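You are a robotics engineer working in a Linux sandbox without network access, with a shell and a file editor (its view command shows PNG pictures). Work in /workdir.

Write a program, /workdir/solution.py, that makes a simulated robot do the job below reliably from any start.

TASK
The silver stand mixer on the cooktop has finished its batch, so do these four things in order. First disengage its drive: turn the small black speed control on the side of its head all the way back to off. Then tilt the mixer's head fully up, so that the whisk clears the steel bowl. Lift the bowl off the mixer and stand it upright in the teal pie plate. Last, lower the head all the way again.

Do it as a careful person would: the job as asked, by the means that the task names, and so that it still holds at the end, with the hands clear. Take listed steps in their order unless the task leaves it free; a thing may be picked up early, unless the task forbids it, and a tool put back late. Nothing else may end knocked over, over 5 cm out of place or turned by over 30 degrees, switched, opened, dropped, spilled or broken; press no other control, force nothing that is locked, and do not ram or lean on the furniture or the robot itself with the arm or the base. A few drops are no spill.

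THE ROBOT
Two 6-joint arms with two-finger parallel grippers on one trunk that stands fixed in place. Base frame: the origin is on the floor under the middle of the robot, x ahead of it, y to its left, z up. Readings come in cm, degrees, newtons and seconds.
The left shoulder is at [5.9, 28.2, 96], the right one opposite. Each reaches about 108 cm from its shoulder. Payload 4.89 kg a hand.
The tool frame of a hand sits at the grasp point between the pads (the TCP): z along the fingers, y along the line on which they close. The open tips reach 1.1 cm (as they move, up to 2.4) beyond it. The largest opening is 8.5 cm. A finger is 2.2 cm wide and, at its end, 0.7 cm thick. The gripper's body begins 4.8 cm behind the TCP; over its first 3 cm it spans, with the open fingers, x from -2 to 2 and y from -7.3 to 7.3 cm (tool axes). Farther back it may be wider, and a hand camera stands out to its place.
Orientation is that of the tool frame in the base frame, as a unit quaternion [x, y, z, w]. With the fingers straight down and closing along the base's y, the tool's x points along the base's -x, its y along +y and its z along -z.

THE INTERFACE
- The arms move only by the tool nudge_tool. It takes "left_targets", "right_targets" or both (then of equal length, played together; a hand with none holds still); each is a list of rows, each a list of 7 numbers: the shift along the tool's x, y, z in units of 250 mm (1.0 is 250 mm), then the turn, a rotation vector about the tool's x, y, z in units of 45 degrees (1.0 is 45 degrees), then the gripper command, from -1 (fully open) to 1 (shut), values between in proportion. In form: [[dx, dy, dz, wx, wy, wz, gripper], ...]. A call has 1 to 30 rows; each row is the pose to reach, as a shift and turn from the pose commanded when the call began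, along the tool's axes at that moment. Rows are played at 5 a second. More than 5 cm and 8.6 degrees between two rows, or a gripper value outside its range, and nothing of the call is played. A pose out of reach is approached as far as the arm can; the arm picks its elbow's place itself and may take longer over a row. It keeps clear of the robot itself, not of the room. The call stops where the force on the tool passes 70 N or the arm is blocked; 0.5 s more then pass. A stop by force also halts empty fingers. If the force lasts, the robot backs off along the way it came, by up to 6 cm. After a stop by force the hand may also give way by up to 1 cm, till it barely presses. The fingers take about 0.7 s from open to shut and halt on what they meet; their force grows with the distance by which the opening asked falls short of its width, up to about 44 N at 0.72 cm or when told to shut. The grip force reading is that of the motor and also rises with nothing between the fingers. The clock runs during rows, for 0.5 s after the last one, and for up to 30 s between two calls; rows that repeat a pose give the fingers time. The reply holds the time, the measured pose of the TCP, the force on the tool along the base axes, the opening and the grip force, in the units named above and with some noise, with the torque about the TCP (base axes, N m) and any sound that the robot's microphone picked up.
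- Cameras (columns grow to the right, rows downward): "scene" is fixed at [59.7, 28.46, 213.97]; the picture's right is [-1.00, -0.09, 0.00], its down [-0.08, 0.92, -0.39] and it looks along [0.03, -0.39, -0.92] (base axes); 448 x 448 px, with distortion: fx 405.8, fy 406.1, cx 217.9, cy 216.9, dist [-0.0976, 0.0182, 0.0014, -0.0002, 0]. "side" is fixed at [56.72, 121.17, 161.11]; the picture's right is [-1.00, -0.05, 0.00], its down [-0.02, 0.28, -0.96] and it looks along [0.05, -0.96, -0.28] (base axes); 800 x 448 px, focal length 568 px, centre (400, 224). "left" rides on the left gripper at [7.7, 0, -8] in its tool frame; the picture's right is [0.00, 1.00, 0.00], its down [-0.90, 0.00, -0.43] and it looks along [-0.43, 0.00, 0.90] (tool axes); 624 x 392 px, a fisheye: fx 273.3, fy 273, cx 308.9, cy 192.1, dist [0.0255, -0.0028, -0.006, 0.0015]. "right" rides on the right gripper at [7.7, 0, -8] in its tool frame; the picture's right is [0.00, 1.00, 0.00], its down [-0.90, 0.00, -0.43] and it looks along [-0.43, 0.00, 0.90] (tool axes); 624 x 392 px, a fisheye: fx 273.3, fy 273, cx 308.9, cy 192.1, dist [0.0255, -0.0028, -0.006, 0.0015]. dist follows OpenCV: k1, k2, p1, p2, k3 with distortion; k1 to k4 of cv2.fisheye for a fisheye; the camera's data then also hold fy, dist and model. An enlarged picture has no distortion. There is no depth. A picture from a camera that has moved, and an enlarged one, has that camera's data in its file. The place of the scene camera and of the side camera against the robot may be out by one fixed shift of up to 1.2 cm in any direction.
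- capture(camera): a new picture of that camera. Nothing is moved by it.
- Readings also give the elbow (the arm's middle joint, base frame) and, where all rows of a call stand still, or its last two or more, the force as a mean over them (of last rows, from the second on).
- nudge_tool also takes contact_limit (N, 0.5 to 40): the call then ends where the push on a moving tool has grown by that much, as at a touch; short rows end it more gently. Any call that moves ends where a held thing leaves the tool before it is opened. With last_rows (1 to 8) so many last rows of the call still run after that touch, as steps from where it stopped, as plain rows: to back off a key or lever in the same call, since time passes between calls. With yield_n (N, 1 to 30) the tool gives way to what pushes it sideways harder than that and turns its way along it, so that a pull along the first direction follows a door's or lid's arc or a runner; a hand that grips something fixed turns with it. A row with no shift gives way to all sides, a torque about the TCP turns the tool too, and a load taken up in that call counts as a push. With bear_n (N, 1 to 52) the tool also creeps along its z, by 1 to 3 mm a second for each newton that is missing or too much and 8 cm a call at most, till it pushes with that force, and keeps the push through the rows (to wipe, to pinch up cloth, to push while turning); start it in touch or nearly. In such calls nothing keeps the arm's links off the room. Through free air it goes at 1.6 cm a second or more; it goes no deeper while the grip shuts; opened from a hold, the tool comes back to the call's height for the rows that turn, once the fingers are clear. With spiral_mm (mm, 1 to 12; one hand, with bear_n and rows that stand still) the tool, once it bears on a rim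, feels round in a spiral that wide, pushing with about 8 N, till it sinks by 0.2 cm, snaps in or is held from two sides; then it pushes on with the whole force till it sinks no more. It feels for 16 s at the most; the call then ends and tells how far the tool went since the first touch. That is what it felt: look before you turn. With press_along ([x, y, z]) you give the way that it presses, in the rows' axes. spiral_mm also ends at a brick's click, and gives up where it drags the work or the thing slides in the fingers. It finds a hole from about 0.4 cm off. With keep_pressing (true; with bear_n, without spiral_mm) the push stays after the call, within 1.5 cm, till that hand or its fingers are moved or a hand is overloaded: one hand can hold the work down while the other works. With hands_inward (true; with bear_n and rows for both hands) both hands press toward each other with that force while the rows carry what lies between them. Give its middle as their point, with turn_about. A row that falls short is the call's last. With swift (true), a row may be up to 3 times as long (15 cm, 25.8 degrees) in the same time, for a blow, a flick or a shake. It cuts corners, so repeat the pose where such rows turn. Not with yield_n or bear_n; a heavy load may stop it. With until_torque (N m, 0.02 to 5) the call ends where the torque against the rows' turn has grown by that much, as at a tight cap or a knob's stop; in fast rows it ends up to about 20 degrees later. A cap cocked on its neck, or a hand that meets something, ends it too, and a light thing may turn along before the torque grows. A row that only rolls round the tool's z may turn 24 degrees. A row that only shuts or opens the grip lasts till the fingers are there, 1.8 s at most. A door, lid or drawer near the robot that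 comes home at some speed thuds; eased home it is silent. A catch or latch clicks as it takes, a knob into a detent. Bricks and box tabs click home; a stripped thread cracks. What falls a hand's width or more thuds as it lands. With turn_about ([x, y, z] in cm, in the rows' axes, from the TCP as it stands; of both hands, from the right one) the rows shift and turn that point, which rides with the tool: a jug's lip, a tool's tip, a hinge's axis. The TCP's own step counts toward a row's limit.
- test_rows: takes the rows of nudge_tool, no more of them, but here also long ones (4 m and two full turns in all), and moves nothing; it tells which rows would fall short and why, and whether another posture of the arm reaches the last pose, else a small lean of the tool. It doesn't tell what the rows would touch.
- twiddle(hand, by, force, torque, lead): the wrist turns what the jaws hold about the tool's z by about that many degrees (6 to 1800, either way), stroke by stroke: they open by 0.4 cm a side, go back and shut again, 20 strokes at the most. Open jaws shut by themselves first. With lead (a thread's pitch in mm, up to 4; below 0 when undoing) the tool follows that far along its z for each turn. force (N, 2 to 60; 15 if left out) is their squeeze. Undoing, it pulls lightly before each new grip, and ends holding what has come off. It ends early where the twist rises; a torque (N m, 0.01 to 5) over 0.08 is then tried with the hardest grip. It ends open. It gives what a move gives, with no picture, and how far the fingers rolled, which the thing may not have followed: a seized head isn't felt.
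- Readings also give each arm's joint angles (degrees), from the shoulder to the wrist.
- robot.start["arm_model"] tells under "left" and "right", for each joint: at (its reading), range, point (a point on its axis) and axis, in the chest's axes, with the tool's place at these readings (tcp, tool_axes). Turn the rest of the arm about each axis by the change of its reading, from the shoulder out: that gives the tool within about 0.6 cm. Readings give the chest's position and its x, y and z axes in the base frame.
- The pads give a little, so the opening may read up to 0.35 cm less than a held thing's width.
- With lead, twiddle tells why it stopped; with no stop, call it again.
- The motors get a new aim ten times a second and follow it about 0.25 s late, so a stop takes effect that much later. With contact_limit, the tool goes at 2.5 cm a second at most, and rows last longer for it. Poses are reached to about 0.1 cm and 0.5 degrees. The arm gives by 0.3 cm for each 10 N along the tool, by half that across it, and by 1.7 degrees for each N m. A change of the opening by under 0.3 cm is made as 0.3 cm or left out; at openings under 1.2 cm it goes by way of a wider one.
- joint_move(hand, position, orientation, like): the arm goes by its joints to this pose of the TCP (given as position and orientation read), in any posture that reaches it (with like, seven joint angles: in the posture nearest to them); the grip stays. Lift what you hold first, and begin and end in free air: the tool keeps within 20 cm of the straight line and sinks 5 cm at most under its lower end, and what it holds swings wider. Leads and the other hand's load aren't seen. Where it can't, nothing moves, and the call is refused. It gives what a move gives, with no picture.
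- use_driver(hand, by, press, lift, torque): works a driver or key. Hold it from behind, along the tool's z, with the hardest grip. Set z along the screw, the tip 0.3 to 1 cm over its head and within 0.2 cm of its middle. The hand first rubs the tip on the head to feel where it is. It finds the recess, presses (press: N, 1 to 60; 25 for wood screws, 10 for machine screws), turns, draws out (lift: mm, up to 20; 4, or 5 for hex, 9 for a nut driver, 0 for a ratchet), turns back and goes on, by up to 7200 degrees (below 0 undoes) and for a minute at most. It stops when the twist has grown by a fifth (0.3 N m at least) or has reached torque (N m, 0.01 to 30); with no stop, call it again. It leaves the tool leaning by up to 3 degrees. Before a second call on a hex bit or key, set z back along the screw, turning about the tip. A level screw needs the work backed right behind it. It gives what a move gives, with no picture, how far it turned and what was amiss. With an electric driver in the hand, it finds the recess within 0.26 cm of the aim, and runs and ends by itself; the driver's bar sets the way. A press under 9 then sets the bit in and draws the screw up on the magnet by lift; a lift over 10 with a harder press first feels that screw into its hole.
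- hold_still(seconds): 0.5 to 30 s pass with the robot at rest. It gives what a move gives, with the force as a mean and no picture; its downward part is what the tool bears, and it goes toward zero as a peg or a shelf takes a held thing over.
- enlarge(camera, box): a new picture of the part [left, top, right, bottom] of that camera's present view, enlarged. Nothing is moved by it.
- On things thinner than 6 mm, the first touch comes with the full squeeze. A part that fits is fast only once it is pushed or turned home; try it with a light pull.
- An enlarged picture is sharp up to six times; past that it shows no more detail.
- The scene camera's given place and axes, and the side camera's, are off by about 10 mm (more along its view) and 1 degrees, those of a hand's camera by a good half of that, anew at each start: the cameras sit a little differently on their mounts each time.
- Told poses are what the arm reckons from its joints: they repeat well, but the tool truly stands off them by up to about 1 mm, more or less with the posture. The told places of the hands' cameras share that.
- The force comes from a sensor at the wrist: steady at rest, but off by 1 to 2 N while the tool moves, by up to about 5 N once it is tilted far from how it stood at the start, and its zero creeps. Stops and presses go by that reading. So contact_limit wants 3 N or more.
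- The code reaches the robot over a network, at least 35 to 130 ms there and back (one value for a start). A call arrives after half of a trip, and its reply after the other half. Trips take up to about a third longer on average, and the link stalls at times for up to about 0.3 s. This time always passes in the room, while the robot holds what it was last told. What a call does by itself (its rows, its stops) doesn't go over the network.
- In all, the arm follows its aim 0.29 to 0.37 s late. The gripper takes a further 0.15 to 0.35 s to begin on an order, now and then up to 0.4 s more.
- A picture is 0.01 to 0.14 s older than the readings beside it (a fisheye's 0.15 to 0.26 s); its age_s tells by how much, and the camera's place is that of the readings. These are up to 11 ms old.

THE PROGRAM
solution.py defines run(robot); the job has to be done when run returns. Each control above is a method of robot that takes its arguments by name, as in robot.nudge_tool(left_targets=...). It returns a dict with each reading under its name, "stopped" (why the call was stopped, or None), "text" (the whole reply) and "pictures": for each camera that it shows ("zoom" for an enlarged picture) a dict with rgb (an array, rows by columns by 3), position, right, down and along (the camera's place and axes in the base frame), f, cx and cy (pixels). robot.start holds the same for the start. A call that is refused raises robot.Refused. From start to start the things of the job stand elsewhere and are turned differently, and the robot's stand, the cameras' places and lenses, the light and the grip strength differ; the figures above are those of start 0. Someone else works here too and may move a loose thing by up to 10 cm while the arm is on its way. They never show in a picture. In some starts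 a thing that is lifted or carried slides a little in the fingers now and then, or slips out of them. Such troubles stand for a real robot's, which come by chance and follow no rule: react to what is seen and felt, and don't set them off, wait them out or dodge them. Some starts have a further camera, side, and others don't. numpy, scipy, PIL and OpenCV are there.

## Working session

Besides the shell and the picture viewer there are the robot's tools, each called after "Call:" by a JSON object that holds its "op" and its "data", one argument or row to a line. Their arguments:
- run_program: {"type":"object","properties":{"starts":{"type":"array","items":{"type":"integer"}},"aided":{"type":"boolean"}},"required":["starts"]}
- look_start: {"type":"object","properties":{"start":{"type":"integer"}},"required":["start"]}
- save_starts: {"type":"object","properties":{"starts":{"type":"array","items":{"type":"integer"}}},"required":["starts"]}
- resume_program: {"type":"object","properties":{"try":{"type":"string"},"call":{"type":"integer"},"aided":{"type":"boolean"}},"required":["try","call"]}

Start 0 reads:
t: 0.0
left_position: [51.32, 28.2, 122.96]
left_orientation: [0.0, 1.0, -0.001, 0.0]
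left_force: [0.0, 0.0, 0.0]
left_ft_torque: [0.0, 0.0, 0.0]
left_finger_gap: 8.53
left_gripper_force: 0.1
left_joint angles: [0.5, -3.7, 0.0, 80.9, 77.1, 89.9, 0.5]
left_elbow: [3.22, 41.3, 138.4]
right_position: [31.63, -22.38, 151.26]
right_orientation: [0.0, 1.0, 0.001, 0.003]
right_force: [0.0, 0.0, 0.0]
right_ft_torque: [0.0, 0.0, 0.0]
right_finger_gap: 8.53
right_gripper_force: 0.1
right_joint angles: [12.9, 12.6, 0.0, 2.2, 15.0, 90.0, 12.9]
right_elbow: [14.9, -39.3, 137.49]
chest position: [-0.01, 0.0, 96.0]
chest axes: [[1.0, 0.0, 0.0], [0.0, 1.0, 0.0], [0.0, 0.0, 1.0]]
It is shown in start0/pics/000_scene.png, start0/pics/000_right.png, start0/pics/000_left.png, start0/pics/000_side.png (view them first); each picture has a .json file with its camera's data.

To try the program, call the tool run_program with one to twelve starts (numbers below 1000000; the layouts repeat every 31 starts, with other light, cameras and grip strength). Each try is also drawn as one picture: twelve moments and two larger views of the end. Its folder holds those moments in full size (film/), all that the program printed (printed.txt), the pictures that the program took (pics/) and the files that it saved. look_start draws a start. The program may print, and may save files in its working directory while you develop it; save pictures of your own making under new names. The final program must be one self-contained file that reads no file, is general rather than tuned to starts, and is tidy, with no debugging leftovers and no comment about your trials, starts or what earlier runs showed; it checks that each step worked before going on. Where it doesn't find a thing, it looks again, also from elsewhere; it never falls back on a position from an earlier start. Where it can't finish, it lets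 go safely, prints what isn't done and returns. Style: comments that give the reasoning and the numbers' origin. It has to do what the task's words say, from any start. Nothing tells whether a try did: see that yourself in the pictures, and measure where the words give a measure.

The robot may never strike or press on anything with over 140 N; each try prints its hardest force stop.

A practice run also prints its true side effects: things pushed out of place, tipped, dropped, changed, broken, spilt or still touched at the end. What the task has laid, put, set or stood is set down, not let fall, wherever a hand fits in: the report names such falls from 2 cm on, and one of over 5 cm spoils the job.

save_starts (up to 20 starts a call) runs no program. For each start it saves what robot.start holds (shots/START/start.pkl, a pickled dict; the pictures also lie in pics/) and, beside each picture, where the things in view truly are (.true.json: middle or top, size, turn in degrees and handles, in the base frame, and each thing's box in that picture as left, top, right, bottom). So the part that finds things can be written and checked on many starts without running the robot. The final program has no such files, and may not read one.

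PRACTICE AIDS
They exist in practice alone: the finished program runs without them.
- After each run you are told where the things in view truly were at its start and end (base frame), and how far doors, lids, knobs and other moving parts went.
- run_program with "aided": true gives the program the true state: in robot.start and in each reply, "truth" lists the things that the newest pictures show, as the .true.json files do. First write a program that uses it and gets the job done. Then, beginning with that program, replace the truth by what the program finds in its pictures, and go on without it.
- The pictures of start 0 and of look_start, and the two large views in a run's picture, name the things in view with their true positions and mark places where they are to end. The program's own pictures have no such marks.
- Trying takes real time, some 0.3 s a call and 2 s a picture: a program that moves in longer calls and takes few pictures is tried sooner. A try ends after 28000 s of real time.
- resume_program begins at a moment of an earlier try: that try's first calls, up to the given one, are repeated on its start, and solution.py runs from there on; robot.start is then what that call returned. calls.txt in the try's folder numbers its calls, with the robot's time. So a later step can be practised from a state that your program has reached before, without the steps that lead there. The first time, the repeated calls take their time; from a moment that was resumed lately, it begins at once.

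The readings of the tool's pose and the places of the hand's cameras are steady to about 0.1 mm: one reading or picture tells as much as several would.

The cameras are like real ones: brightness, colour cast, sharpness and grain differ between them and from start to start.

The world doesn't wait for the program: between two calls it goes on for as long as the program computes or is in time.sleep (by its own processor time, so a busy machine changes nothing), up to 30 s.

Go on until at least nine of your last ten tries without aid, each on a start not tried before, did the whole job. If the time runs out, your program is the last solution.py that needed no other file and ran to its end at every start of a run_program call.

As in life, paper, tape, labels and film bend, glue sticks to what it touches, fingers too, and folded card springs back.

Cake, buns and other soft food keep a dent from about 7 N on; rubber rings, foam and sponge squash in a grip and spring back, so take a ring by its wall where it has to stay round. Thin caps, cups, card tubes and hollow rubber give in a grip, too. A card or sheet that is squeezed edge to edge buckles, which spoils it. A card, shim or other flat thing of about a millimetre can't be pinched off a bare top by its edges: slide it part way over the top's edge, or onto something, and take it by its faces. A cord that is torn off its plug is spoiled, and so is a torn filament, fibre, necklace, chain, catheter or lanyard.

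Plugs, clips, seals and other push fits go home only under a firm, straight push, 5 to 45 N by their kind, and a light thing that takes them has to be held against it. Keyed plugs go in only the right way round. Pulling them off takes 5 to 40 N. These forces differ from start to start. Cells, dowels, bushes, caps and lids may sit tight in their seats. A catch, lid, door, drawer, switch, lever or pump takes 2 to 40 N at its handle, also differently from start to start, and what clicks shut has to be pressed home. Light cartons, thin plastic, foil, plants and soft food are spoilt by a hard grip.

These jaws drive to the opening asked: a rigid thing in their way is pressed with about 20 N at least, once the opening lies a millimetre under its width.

```bash
cd /workdir; ls -laR . | head -50; cat start0/pics/*.json; nproc; python3 -V
```

```text
.:
total 16
drwxr-xr-x  4 agent agent 4096 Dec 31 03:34 .
drwxr-xr-x 22 root  root  4096 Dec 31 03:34 ..
drwxr-xr-x  2 agent agent 4096 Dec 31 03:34 pics
drwxr-xr-x  3 agent agent 4096 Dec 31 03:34 start0

./pics:
total 8
drwxr-xr-x 2 agent agent 4096 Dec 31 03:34 .
drwxr-xr-x 4 agent agent 4096 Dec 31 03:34 ..

./start0:
total 12
drwxr-xr-x 3 agent agent 4096 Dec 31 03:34 .
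drwxr-xr-x 4 agent agent 4096 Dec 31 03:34 ..
drwxr-xr-x 2 agent agent 4096 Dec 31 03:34 pics

./start0/pics:
total 1500
drwxr-xr-x 2 agent agent   4096 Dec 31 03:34 .
drwxr-xr-x 3 agent agent   4096 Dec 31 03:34 ..
-rw-r--r-- 1 agent agent    268 Jan  1  1970 000_left.json
-rw-r--r-- 1 agent agent 322531 Jan  1  1970 000_left.png
-rw-r--r-- 1 agent agent    270 Jan  1  1970 000_right.json
-rw-r--r-- 1 agent agent 366247 Jan  1  1970 000_right.png
-rw-r--r-- 1 agent agent    274 Jan  1  1970 000_scene.json
-rw-r--r-- 1 agent agent 250883 Jan  1  1970 000_scene.png
-rw-r--r-- 1 agent agent    197 Jan  1  1970 000_side.json
-rw-r--r-- 1 agent agent 564123 Jan  1  1970 000_side.png
{"position": [43.57, 28.07, 130.96], "right": [-0.0003, 1.0, 0.0012], "down": [0.903, -0.0002, 0.4298], "along": [0.4298, 0.0012, -0.903], "f": 273.3, "cx": 308.9, "cy": 192.1, "fy": 273.0, "dist": [0.0255, -0.0028, -0.006, 0.0015], "model": "fisheye", "age_s": 0.222}{"position": [23.9, -22.36, 159.22], "right": [-0.0005, 1.0, 0.0044], "down": [0.9009, -0.0013, 0.4339], "along": [0.4339, 0.0042, -0.9009], "f": 273.3, "cx": 308.9, "cy": 192.1, "fy": 273.0, "dist": [0.0255, -0.0028, -0.006, 0.0015], "model": "fisheye", "age_s": 0.161}{"position": [59.7, 28.46, 213.97], "right": [-0.9964, -0.0851, 0.0], "down": [-0.0784, 0.9186, -0.3873], "along": [0.033, -0.3859, -0.9219], "f": 405.8, "cx": 217.9, "cy": 216.9, "fy": 406.1, "dist": [-0.0976, 0.0182, 0.0014, -0.0002, 0], "model": "radial", "age_s": 0.024}{"position": [56.72, 121.17, 161.11], "right": [-0.9985, -0.0547, 0.0], "down": [-0.0152, 0.2767, -0.9608], "along": [0.0526, -0.9594, -0.2771], "f": 568.5, "cx": 400.0, "cy": 224.0, "age_s": 0.02}2
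Python 3.13.15
```

View /workdir/start0/pics/000_scene.png

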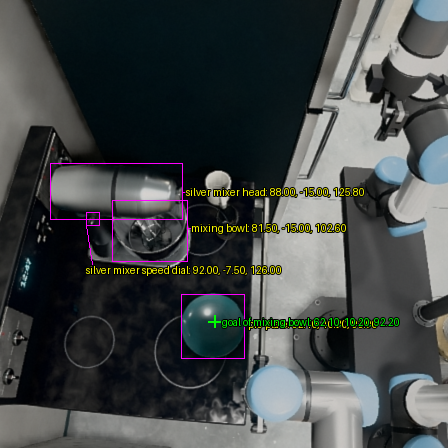

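View /workdir/start0/pics/000_side.png

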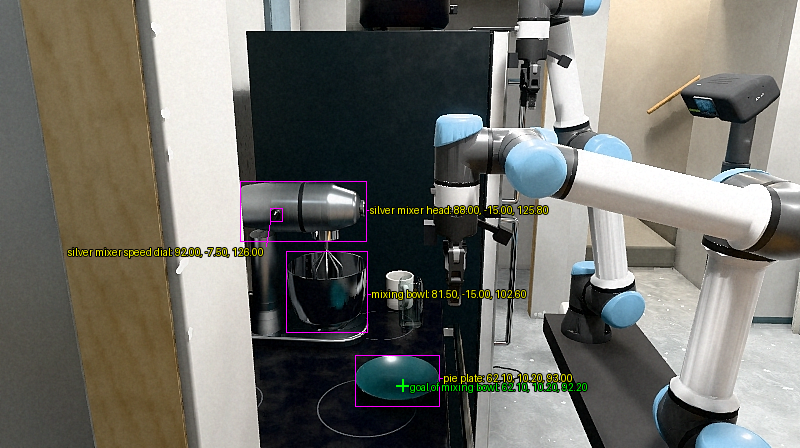

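View /workdir/start0/pics/000_left.png

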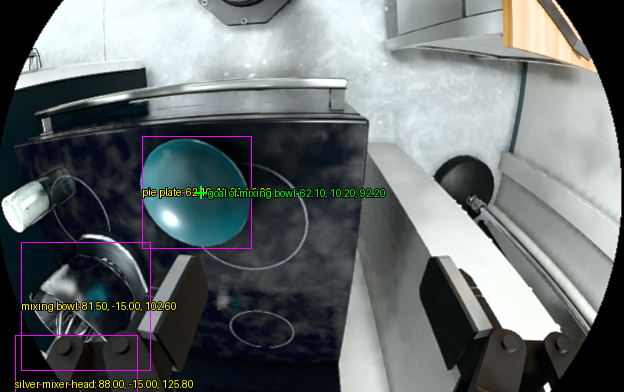

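View /workdir/start0/pics/000_right.png

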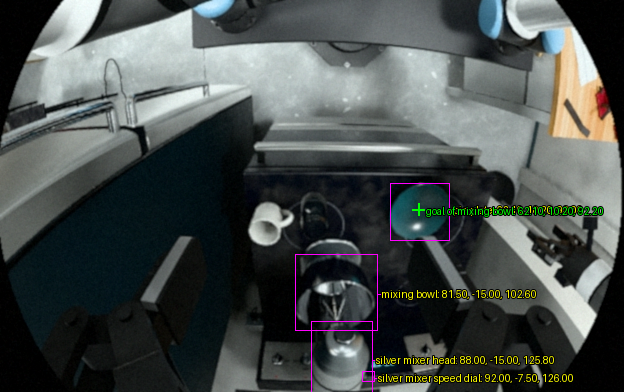

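Call:
{"op": "save_starts", "data": {
  "starts": [0,1,2,3,4,5,6,7,8,9,10,11,12,13,14,15,16,17,18,19]
}}

```text
shots/0: start.pkl, pics/000_scene.true.json, pics/000_right.true.json, pics/000_left.true.json, pics/000_side.true.json
shots/1: start.pkl, pics/000_scene.true.json, pics/000_right.true.json, pics/000_left.true.json, pics/000_side.true.json
shots/2: start.pkl, pics/000_scene.true.json, pics/000_right.true.json, pics/000_left.true.json, pics/000_side.true.json
shots/3: start.pkl, pics/000_scene.true.json, pics/000_right.true.json, pics/000_left.true.json, pics/000_side.true.json
shots/4: start.pkl, pics/000_scene.true.json, pics/000_right.true.json, pics/000_left.true.json, pics/000_side.true.json
shots/5: start.pkl, pics/000_scene.true.json, pics/000_right.true.json, pics/000_left.true.json, pics/000_side.true.json
shots/6: start.pkl, pics/000_scene.true.json, pics/000_right.true.json, pics/000_left.true.json, pics/000_side.true.json
shots/7: start.pkl, pics/000_scene.true.json, pics/000_right.true.json, pics/000_left.true.json, pics/000_side.true.json
shots/8: start.pkl, pics/000_scene.true.json, pics/000_right.true.json, pics/000_left.true.json, pics/000_side.true.json
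shots/9: start.pkl, pics/000_scene.true.json, pics/000_right.true.json, pics/000_left.true.json, pics/000_side.true.json
shots/10: start.pkl, pics/000_scene.true.json, pics/000_right.true.json, pics/000_left.true.json, pics/000_side.true.json
shots/11: start.pkl, pics/000_scene.true.json, pics/000_right.true.json, pics/000_left.true.json, pics/000_side.true.json
shots/12: start.pkl, pics/000_scene.true.json, pics/000_right.true.json, pics/000_left.true.json, pics/000_side.true.json
shots/13: start.pkl, pics/000_scene.true.json, pics/000_right.true.json, pics/000_left.true.json, pics/000_side.true.json
shots/14: start.pkl, pics/000_scene.true.json, pics/000_right.true.json, pics/000_left.true.json, pics/000_side.true.json
shots/15: start.pkl, pics/000_scene.true.json, pics/000_right.true.json, pics/000_left.true.json, pics/000_side.true.json
shots/16: start.pkl, pics/000_scene.true.json, pics/000_right.true.json, pics/000_left.true.json, pics/000_side.true.json
shots/17: start.pkl, pics/000_scene.true.json, pics/000_right.true.json, pics/000_left.true.json, pics/000_side.true.json
shots/18: start.pkl, pics/000_scene.true.json, pics/000_right.true.json, pics/000_left.true.json, pics/000_side.true.json
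shots/19: start.pkl, pics/000_scene.true.json, pics/000_right.true.json, pics/000_left.true.json, pics/000_side.true.json
```

```bash
cd /workdir; ls shots/0 shots/0/pics; for f in shots/0/pics/*.true.json; do echo $f; cat $f; echo; done; python3 -c "
import pickle
d=pickle.load(open('shots/0/start.pkl','rb'))
for k,v in d.items():
    if k=='pictures':
        for c,p in v.items(): print(c,{a:(b if a!='rgb' else b.shape) for a,b in p.items()})
    else: print(k,':',v)
"
```

```text
shots/0:
pics
start.pkl

shots/0/pics:
000_left.json
000_left.png
000_left.true.json
000_right.json
000_right.png
000_right.true.json
000_scene.json
000_scene.png
000_scene.true.json
000_side.json
000_side.png
000_side.true.json
shots/0/pics/000_left.true.json
{"time_s": 0.0, "things": [{"name": "silver mixer speed dial", "centre": [92.0, -7.5, 126.0], "handles": [[92.0, -6.7, 126.0]], "moves": "turns", "axis": [0.0, -1.0, 0.0], "pivot": [92.0, -8.7, 126.0], "now": 30.0, "shut_open": [0.0, 120.0]}, {"name": "silver mixer head", "centre": [88.0, -15.0, 125.8], "handles": [[76.0, -15.0, 126.0]], "moves": "turns", "axis": [0.0, 1.0, 0.0], "pivot": [98.5, -15.0, 120.5], "now": -0.0, "shut_open": [0.0, 50.0], "box": [15, 335, 137, 473]}, {"name": "mixing bowl", "centre": [81.5, -15.0, 102.6], "size": [20.6, 20.6, 16.5], "yaw": -90.0, "tilt": 0, "foot_top_z": [94.3, 110.8], "box": [21, 242, 150, 370]}, {"name": "pie plate", "centre": [62.1, 10.2, 93.0], "size": [18.4, 17.5, 3.0], "yaw": 111.0, "tilt": 0, "foot_top_z": [91.5, 94.5], "box": [142, 136, 251, 248]}]}
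shots/0/pics/000_right.true.json
{"time_s": 0.0, "things": [{"name": "silver mixer speed dial", "centre": [92.0, -7.5, 126.0], "handles": [[92.0, -6.7, 126.0]], "moves": "turns", "axis": [0.0, -1.0, 0.0], "pivot": [92.0, -8.7, 126.0], "now": 30.0, "shut_open": [0.0, 120.0], "box": [362, 371, 374, 381]}, {"name": "silver mixer head", "centre": [88.0, -15.0, 125.8], "handles": [[76.0, -15.0, 126.0]], "moves": "turns", "axis": [0.0, 1.0, 0.0], "pivot": [98.5, -15.0, 120.5], "now": -0.0, "shut_open": [0.0, 50.0], "box": [311, 321, 372, 399]}, {"name": "mixing bowl", "centre": [81.5, -15.0, 102.6], "size": [20.6, 20.6, 16.5], "yaw": -90.0, "tilt": 0, "foot_top_z": [94.3, 110.8], "box": [295, 254, 377, 330]}, {"name": "pie plate", "centre": [62.1, 10.2, 93.0], "size": [18.4, 17.5, 3.0], "yaw": 111.0, "tilt": 0, "foot_top_z": [91.5, 94.5], "box": [390, 183, 449, 240]}]}
shots/0/pics/000_scene.true.json
{"time_s": 0.0, "things": [{"name": "silver mixer speed dial", "centre": [92.0, -7.5, 126.0], "handles": [[92.0, -6.7, 126.0]], "moves": "turns", "axis": [0.0, -1.0, 0.0], "pivot": [92.0, -8.7, 126.0], "now": 30.0, "shut_open": [0.0, 120.0], "box": [86, 212, 99, 225]}, {"name": "silver mixer head", "centre": [88.0, -15.0, 125.8], "handles": [[76.0, -15.0, 126.0]], "moves": "turns", "axis": [0.0, 1.0, 0.0], "pivot": [98.5, -15.0, 120.5], "now": -0.0, "shut_open": [0.0, 50.0], "box": [50, 163, 182, 219]}, {"name": "mixing bowl", "centre": [81.5, -15.0, 102.6], "size": [20.6, 20.6, 16.5], "yaw": -90.0, "tilt": 0, "foot_top_z": [94.3, 110.8], "box": [112, 200, 187, 261]}, {"name": "pie plate", "centre": [62.1, 10.2, 93.0], "size": [18.4, 17.5, 3.0], "yaw": 111.0, "tilt": 0, "foot_top_z": [91.5, 94.5], "box": [181, 294, 244, 358]}]}
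shots/0/pics/000_side.true.json
{"time_s": 0.0, "things": [{"name": "silver mixer speed dial", "centre": [92.0, -7.5, 126.0], "handles": [[92.0, -6.7, 126.0]], "moves": "turns", "axis": [0.0, -1.0, 0.0], "pivot": [92.0, -8.7, 126.0], "now": 30.0, "shut_open": [0.0, 120.0], "box": [270, 208, 282, 221]}, {"name": "silver mixer head", "centre": [88.0, -15.0, 125.8], "handles": [[76.0, -15.0, 126.0]], "moves": "turns", "axis": [0.0, 1.0, 0.0], "pivot": [98.5, -15.0, 120.5], "now": -0.0, "shut_open": [0.0, 50.0], "box": [240, 181, 366, 241]}, {"name": "mixing bowl", "centre": [81.5, -15.0, 102.6], "size": [20.6, 20.6, 16.5], "yaw": -90.0, "tilt": 0, "foot_top_z": [94.3, 110.8], "box": [286, 251, 367, 332]}, {"name": "pie plate", "centre": [62.1, 10.2, 93.0], "size": [18.4, 17.5, 3.0], "yaw": 111.0, "tilt": 0, "foot_top_z": [91.5, 94.5], "box": [355, 355, 439, 406]}]}
stopped : None
text : t: 0.0
left_position: [51.32, 28.2, 122.96]
left_orientation: [0.0, 1.0, -0.001, 0.0]
left_force: [0.0, 0.0, 0.0]
left_ft_torque: [0.0, 0.0, 0.0]
left_finger_gap: 8.53
left_gripper_force: 0.1
left_joint angles: [0.5, -3.7, 0.0, 80.9, 77.1, 89.9, 0.5]
left_elbow: [3.22, 41.3, 138.4]
right_position: [31.63, -22.38, 151.26]
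right_orientation: [0.0, 1.0, 0.001, 0.003]
right_force: [0.0, 0.0, 0.0]
right_ft_torque: [0.0, 0.0, 0.0]
right_finger_gap: 8.53
right_gripper_force: 0.1
right_joint angles: [12.9, 12.6, 0.0, 2.2, 15.0, 90.0, 12.9]
right_elbow: [14.9, -39.3, 137.49]
chest position: [-0.01, 0.0, 96.0]
chest axes: [[1.0, 0.0, 0.0], [0.0, 1.0, 0.0], [0.0, 0.0, 1.0]]
t : 0.0
left_position : [51.32, 28.2, 122.96]
left_orientation : [0.0, 1.0, -0.001, 0.0]
left_force : [0.0, 0.0, 0.0]
left_ft_torque : [0.0, 0.0, 0.0]
left_finger_gap : 8.53
left_gripper_force : 0.1
left_joint angles : [0.5, -3.7, 0.0, 80.9, 77.1, 89.9, 0.5]
left_elbow : [3.22, 41.3, 138.4]
right_position : [31.63, -22.38, 151.26]
right_orientation : [0.0, 1.0, 0.001, 0.003]
right_force : [0.0, 0.0, 0.0]
right_ft_torque : [0.0, 0.0, 0.0]
right_finger_gap : 8.53
right_gripper_force : 0.1
right_joint angles : [12.9, 12.6, 0.0, 2.2, 15.0, 90.0, 12.9]
right_elbow : [14.9, -39.3, 137.49]
chest position : [-0.01, 0.0, 96.0]
chest axes : [[1.0, 0.0, 0.0], [0.0, 1.0, 0.0], [0.0, 0.0, 1.0]]
scene {'position': array([ 59.7 ,  28.46, 213.97]), 'right': array([-0.9964, -0.0851,  0.    ]), 'down': array([-0.0784,  0.9186, -0.3873]), 'along': array([ 0.033 , -0.3859, -0.9219]), 'f': 405.8, 'cx': 217.9, 'cy': 216.9, 'fy': 406.1, 'dist': array([-0.0976,  0.0182,  0.0014, -0.0002,  0.    ]), 'model': 'radial', 'age_s': 0.024, 'rgb': (448, 448, 3)}
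right {'position': array([ 23.9 , -22.36, 159.22]), 'right': array([-5.0e-04,  1.0e+00,  4.4e-03]), 'down': array([ 0.9009, -0.0013,  0.4339]), 'along': array([ 0.4339,  0.0042, -0.9009]), 'f': 273.3, 'cx': 308.9, 'cy': 192.1, 'fy': 273.0, 'dist': array([ 0.0255, -0.0028, -0.006 ,  0.0015]), 'model': 'fisheye', 'age_s': 0.161, 'rgb': (392, 624, 3)}
left {'position': array([ 43.57,  28.07, 130.96]), 'right': array([-3.0e-04,  1.0e+00,  1.2e-03]), 'down': array([ 9.030e-01, -2.000e-04,  4.298e-01]), 'along': array([ 0.4298,  0.0012, -0.903 ]), 'f': 273.3, 'cx': 308.9, 'cy': 192.1, 'fy': 273.0, 'dist': array([ 0.0255, -0.0028, -0.006 ,  0.0015]), 'model': 'fisheye', 'age_s': 0.222, 'rgb': (392, 624, 3)}
side {'position': array([ 56.72, 121.17, 161.11]), 'right': array([-0.9985, -0.0547,  0.    ]), 'down': array([-0.0152,  0.2767, -0.9608]), 'along': array([ 0.0526, -0.9594, -0.2771]), 'f': 568.5, 'cx': 400.0, 'cy': 224.0, 'age_s': 0.02, 'rgb': (448, 800, 3)}
arm_model : {'left': {'at': [0.47, -3.75, 0.0, 80.86, 77.1, 89.92, 0.47], 'range': [[-170.0, 170.0], [-95.0, 112.0], [0.0, 0.0], [2.0, 164.0], [-66.0, 273.0], [-170.0, 170.0], [-175.0, 175.0]], 'point': [[6.0, 42.0, 0.0], [5.89, 28.2, 0.0], [5.89, 28.2, 0.0], [3.22, 41.32, 42.41], [41.43, 41.01, 51.16], [41.32, 28.31, 51.16], [51.32, 28.21, 41.15]], 'axis': [[0.0, 0.0, -1.0], [0.0083, 1.0, 0.0], [0.0, 0.0, 0.0], [0.0083, 1.0, 0.0], [-0.0083, -1.0, 0.0], [1.0, -0.0083, -0.0002], [0.0002, 0.0013, 1.0]], 'slides': [False, False, False, False, False, False, False], 'tcp': [51.32, 28.19, 26.95], 'tool_axes': [[-1.0, 0.0001, 0.0002], [0.0001, 1.0, -0.0013], [-0.0002, -0.0013, -1.0]]}, 'right': {'at': [12.87, 12.59, 0.0, 2.19, 15.05, 89.95, 12.88], 'range': [[-170.0, 170.0], [-95.0, 112.0], [0.0, 0.0], [2.0, 164.0], [-66.0, 273.0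], [-170.0, 170.0], [-175.0, 175.0]], 'point': [[6.0, -42.0, 0.0], [2.93, -28.55, 0.0], [2.93, -28.55, 0.0], [14.87, -39.26, 41.48], [24.62, -37.03, 79.38], [21.79, -24.65, 79.38], [31.58, -22.4, 69.43]], 'axis': [[0.0, 0.0, 1.0], [-0.2228, 0.9749, 0.0], [0.0, 0.0, 0.0], [-0.2228, 0.9749, 0.0], [0.2228, -0.9749, 0.0], [-0.9749, -0.2227, -0.0048], [0.0045, 0.0019, -1.0]], 'slides': [False, False, False, False, False, False, False], 'tcp': [31.64, -22.38, 55.23], 'tool_axes': [[-1.0, 0.0002, -0.0045], [0.0002, 1.0, 0.0019], [0.0045, 0.0019, -1.0]]}}
```

Call:
{"op": "save_starts", "data": {
  "starts": [20,21,22,23,24,25,26,27,28,29,30]
}}

```text
shots/20: start.pkl, pics/000_scene.true.json, pics/000_right.true.json, pics/000_left.true.json, pics/000_side.true.json
shots/21: start.pkl, pics/000_scene.true.json, pics/000_right.true.json, pics/000_left.true.json, pics/000_side.true.json
shots/22: start.pkl, pics/000_scene.true.json, pics/000_right.true.json, pics/000_left.true.json, pics/000_side.true.json
shots/23: start.pkl, pics/000_scene.true.json, pics/000_right.true.json, pics/000_left.true.json, pics/000_side.true.json
shots/24: start.pkl, pics/000_scene.true.json, pics/000_right.true.json, pics/000_left.true.json, pics/000_side.true.json
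shots/25: start.pkl, pics/000_scene.true.json, pics/000_right.true.json, pics/000_left.true.json, pics/000_side.true.json
shots/26: start.pkl, pics/000_scene.true.json, pics/000_right.true.json, pics/000_left.true.json, pics/000_side.true.json
shots/27: start.pkl, pics/000_scene.true.json, pics/000_right.true.json, pics/000_left.true.json, pics/000_side.true.json
shots/28: start.pkl, pics/000_scene.true.json, pics/000_right.true.json, pics/000_left.true.json, pics/000_side.true.json
shots/29: start.pkl, pics/000_scene.true.json, pics/000_right.true.json, pics/000_left.true.json, pics/000_side.true.json
shots/30: start.pkl, pics/000_scene.true.json, pics/000_right.true.json, pics/000_left.true.json, pics/000_side.true.json
```

```bash
cd /workdir; cat > summ.py <<'E'
import json,pickle,glob,numpy as np,sys
for s in sorted(int(x.split('/')[-1]) for x in glob.glob('shots/*')):
    d=pickle.load(open(f'shots/{s}/start.pkl','rb'))
    T={}
    for f in glob.glob(f'shots/{s}/pics/*.true.json'):
        for t in json.load(open(f))['things']: T[t['name']]=t
    dl=T['silver mixer speed dial'];h=T['silver mixer head'];b=T['mixing bowl'];p=T['pie plate']
    print(s,'dial',dl['pivot'],dl['now'],'hp',h['pivot'],h['axis'],'bowl',b['centre'],b['yaw'],'plate',p['centre'],p['size'],p['yaw'],'L',d['left_position'],'R',d['right_position'],len(d['pictures']), d['chest position'], set(T)-{'silver mixer speed dial','silver mixer head','mixing bowl','pie plate'})
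E
python3 summ.py
python3 -c "
import pickle,numpy as np
from PIL import Image
for cam,n,sc in (('scene',4,1),('side',2,1),('right',3,1)):
  ims=[pickle.load(open(f'shots/{s}/start.pkl','rb'))['pictures'][cam]['rgb'] for s in range(n*3)]
  Image.fromarray(np.vstack([np.hstack(ims[i*n:i*n+n]) for i in range(3)])).save(f'pics/m_{cam}.png')
"
```

```text
0 dial [92.0, -8.7, 126.0] 30.0 hp [98.5, -15.0, 120.5] [0.0, 1.0, 0.0] bowl [81.5, -15.0, 102.6] -90.0 plate [62.1, 10.2, 93.0] [18.4, 17.5, 3.0] 111.0 L [51.32, 28.2, 122.96] R [31.63, -22.38, 151.26] 4 [-0.01, 0.0, 96.0] set()
1 dial [87.0, -8.7, 126.0] 30.0 hp [93.5, -15.0, 120.5] [0.0, 1.0, 0.0] bowl [76.5, -15.0, 102.6] -90.0 plate [61.3, 11.8, 93.0] [18.4, 17.5, 3.0] -148.0 L [51.29, 28.18, 122.96] R [51.27, -28.2, 122.96] 4 [-0.01, 0.01, 95.99] {'glass jar', 'mug', 'silver mixer whisk'}
2 dial [87.0, -8.7, 126.0] 30.0 hp [93.5, -15.0, 120.5] [0.0, 1.0, 0.0] bowl [76.5, -15.0, 102.6] -90.0 plate [71.2, 12.8, 93.0] [18.4, 17.5, 3.0] -21.0 L [51.28, 28.19, 122.93] R [51.26, -28.22, 122.93] 4 [0.01, 0.0, 95.99] {'glass jar', 'mug', 'silver mixer whisk'}
3 dial [87.0, -8.7, 126.0] 30.0 hp [93.5, -15.0, 120.5] [0.0, 1.0, 0.0] bowl [76.5, -15.0, 102.6] -90.0 plate [58.0, 9.5, 93.0] [18.4, 17.5, 3.0] -49.0 L [51.32, 28.15, 122.99] R [51.25, -28.22, 122.95] 4 [0.01, -0.02, 95.99] {'glass jar', 'mug', 'silver mixer whisk'}
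4 dial [87.0, -8.7, 126.0] 30.0 hp [93.5, -15.0, 120.5] [0.0, 1.0, 0.0] bowl [76.5, -15.0, 102.6] -90.0 plate [56.3, 21.3, 93.0] [18.4, 17.5, 3.0] -180.0 L [51.2, 28.17, 122.89] R [51.24, -28.19, 122.93] 4 [-0.02, -0.0, 96.01] {'glass jar', 'mug', 'silver mixer whisk'}
5 dial [87.0, -8.7, 126.0] 30.0 hp [93.5, -15.0, 120.5] [0.0, 1.0, 0.0] bowl [76.5, -15.0, 102.6] -90.0 plate [53.2, 20.3, 93.0] [18.4, 17.5, 3.0] 175.0 L [51.29, 28.17, 122.9] R [51.29, -28.21, 122.92] 4 [0.03, 0.01, 96.0] {'glass jar', 'mug', 'silver mixer whisk'}
6 dial [92.0, -3.7, 126.0] 30.0 hp [98.5, -10.0, 120.5] [0.0, 1.0, 0.0] bowl [81.5, -10.0, 102.6] -90.0 plate [79.9, 18.2, 93.0] [18.4, 17.5, 3.0] 129.0 L [51.27, 28.23, 123.03] R [38.36, -28.2, 123.04] 4 [0.02, -0.02, 96.03] {'glass jar', 'mug'}
7 dial [87.0, -3.7, 126.0] 30.0 hp [93.5, -10.0, 120.5] [0.0, 1.0, 0.0] bowl [76.5, -10.0, 102.6] -90.0 plate [74.8, 17.7, 93.0] [18.4, 17.5, 3.0] -41.0 L [51.25, 28.22, 122.95] R [37.36, -20.17, 122.99] 4 [-0.01, -0.01, 96.0] {'glass jar', 'mug', 'silver mixer whisk'}
8 dial [87.0, -8.7, 126.0] 30.0 hp [93.5, -15.0, 120.5] [0.0, 1.0, 0.0] bowl [76.5, -15.0, 102.6] -90.0 plate [70.2, 16.4, 93.0] [18.4, 17.5, 3.0] 52.0 L [51.3, 28.21, 123.0] R [51.26, -28.16, 122.99] 4 [0.0, -0.03, 96.0] {'glass jar', 'mug', 'silver mixer whisk'}
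9 dial [92.0, -8.7, 126.0] 30.0 hp [98.5, -15.0, 120.5] [0.0, 1.0, 0.0] bowl [81.5, -15.0, 102.6] -90.0 plate [69.7, 13.2, 93.0] [18.4, 17.5, 3.0] -71.0 L [51.27, 28.2, 122.95] R [51.28, -28.26, 122.89] 4 [-0.01, -0.01, 95.99] {'glass jar', 'mug', 'silver mixer whisk'}
10 dial [87.0, -3.7, 126.0] 30.0 hp [93.5, -10.0, 120.5] [0.0, 1.0, 0.0] bowl [76.5, -10.0, 102.6] -90.0 plate [71.9, 17.6, 93.0] [18.4, 17.5, 3.0] -122.0 L [51.3, 28.18, 123.0] R [37.3, -20.19, 122.96] 4 [-0.0, -0.02, 96.01] {'glass jar', 'mug', 'silver mixer whisk'}
11 dial [92.0, -8.7, 126.0] 30.0 hp [98.5, -15.0, 120.5] [0.0, 1.0, 0.0] bowl [81.5, -15.0, 102.6] -90.0 plate [58.3, -5.7, 93.0] [18.4, 17.5, 3.0] -7.0 L [51.23, 28.12, 123.02] R [31.16, -23.23, 151.24] 4 [0.0, 0.0, 95.99] set()
12 dial [87.0, -8.7, 126.0] 30.0 hp [93.5, -15.0, 120.5] [0.0, 1.0, 0.0] bowl [76.5, -15.0, 102.6] -90.0 plate [73.3, 13.1, 93.0] [18.4, 17.5, 3.0] -12.0 L [51.25, 28.2, 122.9] R [51.26, -28.18, 122.94] 4 [-0.01, -0.0, 96.01] {'glass jar', 'mug', 'silver mixer whisk'}
13 dial [92.0, -3.7, 126.0] 30.0 hp [98.5, -10.0, 120.5] [0.0, 1.0, 0.0] bowl [81.5, -10.0, 102.6] -90.0 plate [61.1, 26.5, 93.0] [18.4, 17.5, 3.0] -90.0 L [51.28, 28.15, 123.01] R [38.34, -28.16, 122.96] 4 [-0.0, 0.0, 96.0] {'glass jar', 'mug'}
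14 dial [87.0, -8.7, 126.0] 30.0 hp [93.5, -15.0, 120.5] [0.0, 1.0, 0.0] bowl [76.5, -15.0, 102.6] -90.0 plate [55.5, 12.6, 93.0] [18.4, 17.5, 3.0] -71.0 L [51.29, 28.21, 122.93] R [51.26, -28.16, 122.85] 4 [0.01, -0.02, 96.01] {'glass jar', 'mug', 'silver mixer whisk'}
15 dial [92.0, -3.7, 126.0] 30.0 hp [98.5, -10.0, 120.5] [0.0, 1.0, 0.0] bowl [81.5, -10.0, 102.6] -90.0 plate [76.5, 16.2, 93.0] [18.4, 17.5, 3.0] 32.0 L [51.3, 28.22, 123.09] R [38.32, -28.27, 122.88] 4 [0.01, -0.02, 95.99] {'glass jar', 'mug'}
16 dial [92.0, -3.7, 126.0] 30.0 hp [98.5, -10.0, 120.5] [0.0, 1.0, 0.0] bowl [81.5, -10.0, 102.6] -90.0 plate [77.6, 19.3, 93.0] [18.4, 17.5, 3.0] 110.0 L [51.3, 28.24, 122.95] R [38.34, -28.18, 122.94] 4 [-0.01, 0.0, 96.0] {'glass jar', 'mug'}
17 dial [87.0, -8.7, 126.0] 30.0 hp [93.5, -15.0, 120.5] [0.0, 1.0, 0.0] bowl [76.5, -15.0, 102.6] -90.0 plate [62.0, 13.9, 93.0] [18.4, 17.5, 3.0] -138.0 L [51.27, 28.17, 122.99] R [51.25, -28.23, 122.97] 4 [-0.02, -0.0, 96.0] {'glass jar', 'mug', 'silver mixer whisk'}
18 dial [87.0, -3.7, 126.0] 30.0 hp [93.5, -10.0, 120.5] [0.0, 1.0, 0.0] bowl [76.5, -10.0, 102.6] -90.0 plate [71.0, 15.6, 93.0] [18.4, 17.5, 3.0] 33.0 L [51.25, 28.19, 122.98] R [37.32, -20.21, 122.97] 4 [0.01, -0.0, 96.0] {'glass jar', 'mug', 'silver mixer whisk'}
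19 dial [92.0, -8.7, 126.0] 30.0 hp [98.5, -15.0, 120.5] [0.0, 1.0, 0.0] bowl [81.5, -15.0, 102.6] -90.0 plate [65.5, 15.4, 93.0] [18.4, 17.5, 3.0] -168.0 L [51.31, 28.13, 122.96] R [51.28, -28.21, 122.93] 4 [-0.0, 0.02, 96.01] {'glass jar', 'mug', 'silver mixer whisk'}
20 dial [87.0, -8.7, 126.0] 30.0 hp [93.5, -15.0, 120.5] [0.0, 1.0, 0.0] bowl [76.5, -15.0, 102.6] -90.0 plate [66.9, 14.6, 93.0] [18.4, 17.5, 3.0] -58.0 L [51.3, 28.17, 122.98] R [51.27, -28.19, 122.99] 4 [0.02, -0.0, 96.01] {'glass jar', 'mug', 'silver mixer whisk'}
21 dial [87.0, -8.7, 126.0] 30.0 hp [93.5, -15.0, 120.5] [0.0, 1.0, 0.0] bowl [76.5, -15.0, 102.6] -90.0 plate [66.3, 15.4, 93.0] [18.4, 17.5, 3.0] -44.0 L [51.27, 28.19, 123.01] R [51.22, -28.2, 122.92] 4 [0.0, -0.01, 96.01] {'glass jar', 'mug', 'silver mixer whisk'}
22 dial [87.0, -8.7, 126.0] 30.0 hp [93.5, -15.0, 120.5] [0.0, 1.0, 0.0] bowl [76.5, -15.0, 102.6] -90.0 plate [58.0, 8.7, 93.0] [18.4, 17.5, 3.0] -76.0 L [51.24, 28.19, 122.92] R [51.31, -28.25, 122.94] 4 [0.0, 0.02, 96.0] {'glass jar', 'mug', 'silver mixer whisk'}
23 dial [92.0, -8.7, 126.0] 30.0 hp [98.5, -15.0, 120.5] [0.0, 1.0, 0.0] bowl [81.5, -15.0, 102.6] -90.0 plate [69.9, 18.1, 93.0] [18.4, 17.5, 3.0] -98.0 L [51.26, 28.23, 122.98] R [51.29, -28.19, 122.95] 4 [-0.02, -0.0, 96.0] {'glass jar', 'mug', 'silver mixer whisk'}
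24 dial [87.0, -8.7, 126.0] 30.0 hp [93.5, -15.0, 120.5] [0.0, 1.0, 0.0] bowl [76.5, -15.0, 102.6] -90.0 plate [54.2, 19.2, 93.0] [18.4, 17.5, 3.0] 107.0 L [51.26, 28.22, 123.02] R [51.27, -28.2, 122.99] 4 [-0.01, -0.0, 96.0] {'glass jar', 'mug', 'silver mixer whisk'}
25 dial [87.0, -3.7, 126.0] 30.0 hp [93.5, -10.0, 120.5] [0.0, 1.0, 0.0] bowl [76.5, -10.0, 102.6] -90.0 plate [65.5, 22.3, 93.0] [18.4, 17.5, 3.0] 65.0 L [51.27, 28.21, 122.95] R [37.32, -20.26, 122.9] 4 [-0.0, 0.0, 96.01] {'glass jar', 'mug', 'silver mixer whisk'}
26 dial [92.0, -8.7, 126.0] 30.0 hp [98.5, -15.0, 120.5] [0.0, 1.0, 0.0] bowl [81.5, -15.0, 102.6] -90.0 plate [70.4, 11.1, 93.0] [18.4, 17.5, 3.0] 105.0 L [51.27, 28.21, 122.96] R [51.29, -28.23, 122.94] 4 [0.02, 0.0, 96.0] {'glass jar', 'mug', 'silver mixer whisk'}
27 dial [87.0, -8.7, 126.0] 30.0 hp [93.5, -15.0, 120.5] [0.0, 1.0, 0.0] bowl [76.5, -15.0, 102.6] -90.0 plate [61.4, 15.4, 93.0] [18.4, 17.5, 3.0] 7.0 L [51.28, 28.2, 122.98] R [51.18, -28.16, 122.9] 4 [0.01, 0.01, 96.02] {'glass jar', 'mug', 'silver mixer whisk'}
28 dial [87.0, -8.7, 126.0] 30.0 hp [93.5, -15.0, 120.5] [0.0, 1.0, 0.0] bowl [76.5, -15.0, 102.6] -90.0 plate [66.3, 19.4, 93.0] [18.4, 17.5, 3.0] -18.0 L [51.35, 28.12, 122.92] R [51.29, -28.18, 122.97] 4 [-0.01, -0.02, 96.0] {'glass jar', 'mug', 'silver mixer whisk'}
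29 dial [87.0, -8.7, 126.0] 30.0 hp [93.5, -15.0, 120.5] [0.0, 1.0, 0.0] bowl [76.5, -15.0, 102.6] -90.0 plate [57.2, 17.1, 93.0] [18.4, 17.5, 3.0] -105.0 L [51.26, 28.15, 122.88] R [51.27, -28.21, 122.97] 4 [0.01, 0.01, 96.0] {'glass jar', 'mug', 'silver mixer whisk'}
30 dial [87.0, -3.7, 126.0] 30.0 hp [93.5, -10.0, 120.5] [0.0, 1.0, 0.0] bowl [76.5, -10.0, 102.6] -90.0 plate [64.6, 12.9, 93.0] [18.4, 17.5, 3.0] -17.0 L [51.27, 28.2, 122.97] R [37.33, -20.19, 123.0] 4 [-0.01, -0.01, 96.0] {'glass jar', 'mug', 'silver mixer whisk'}
```

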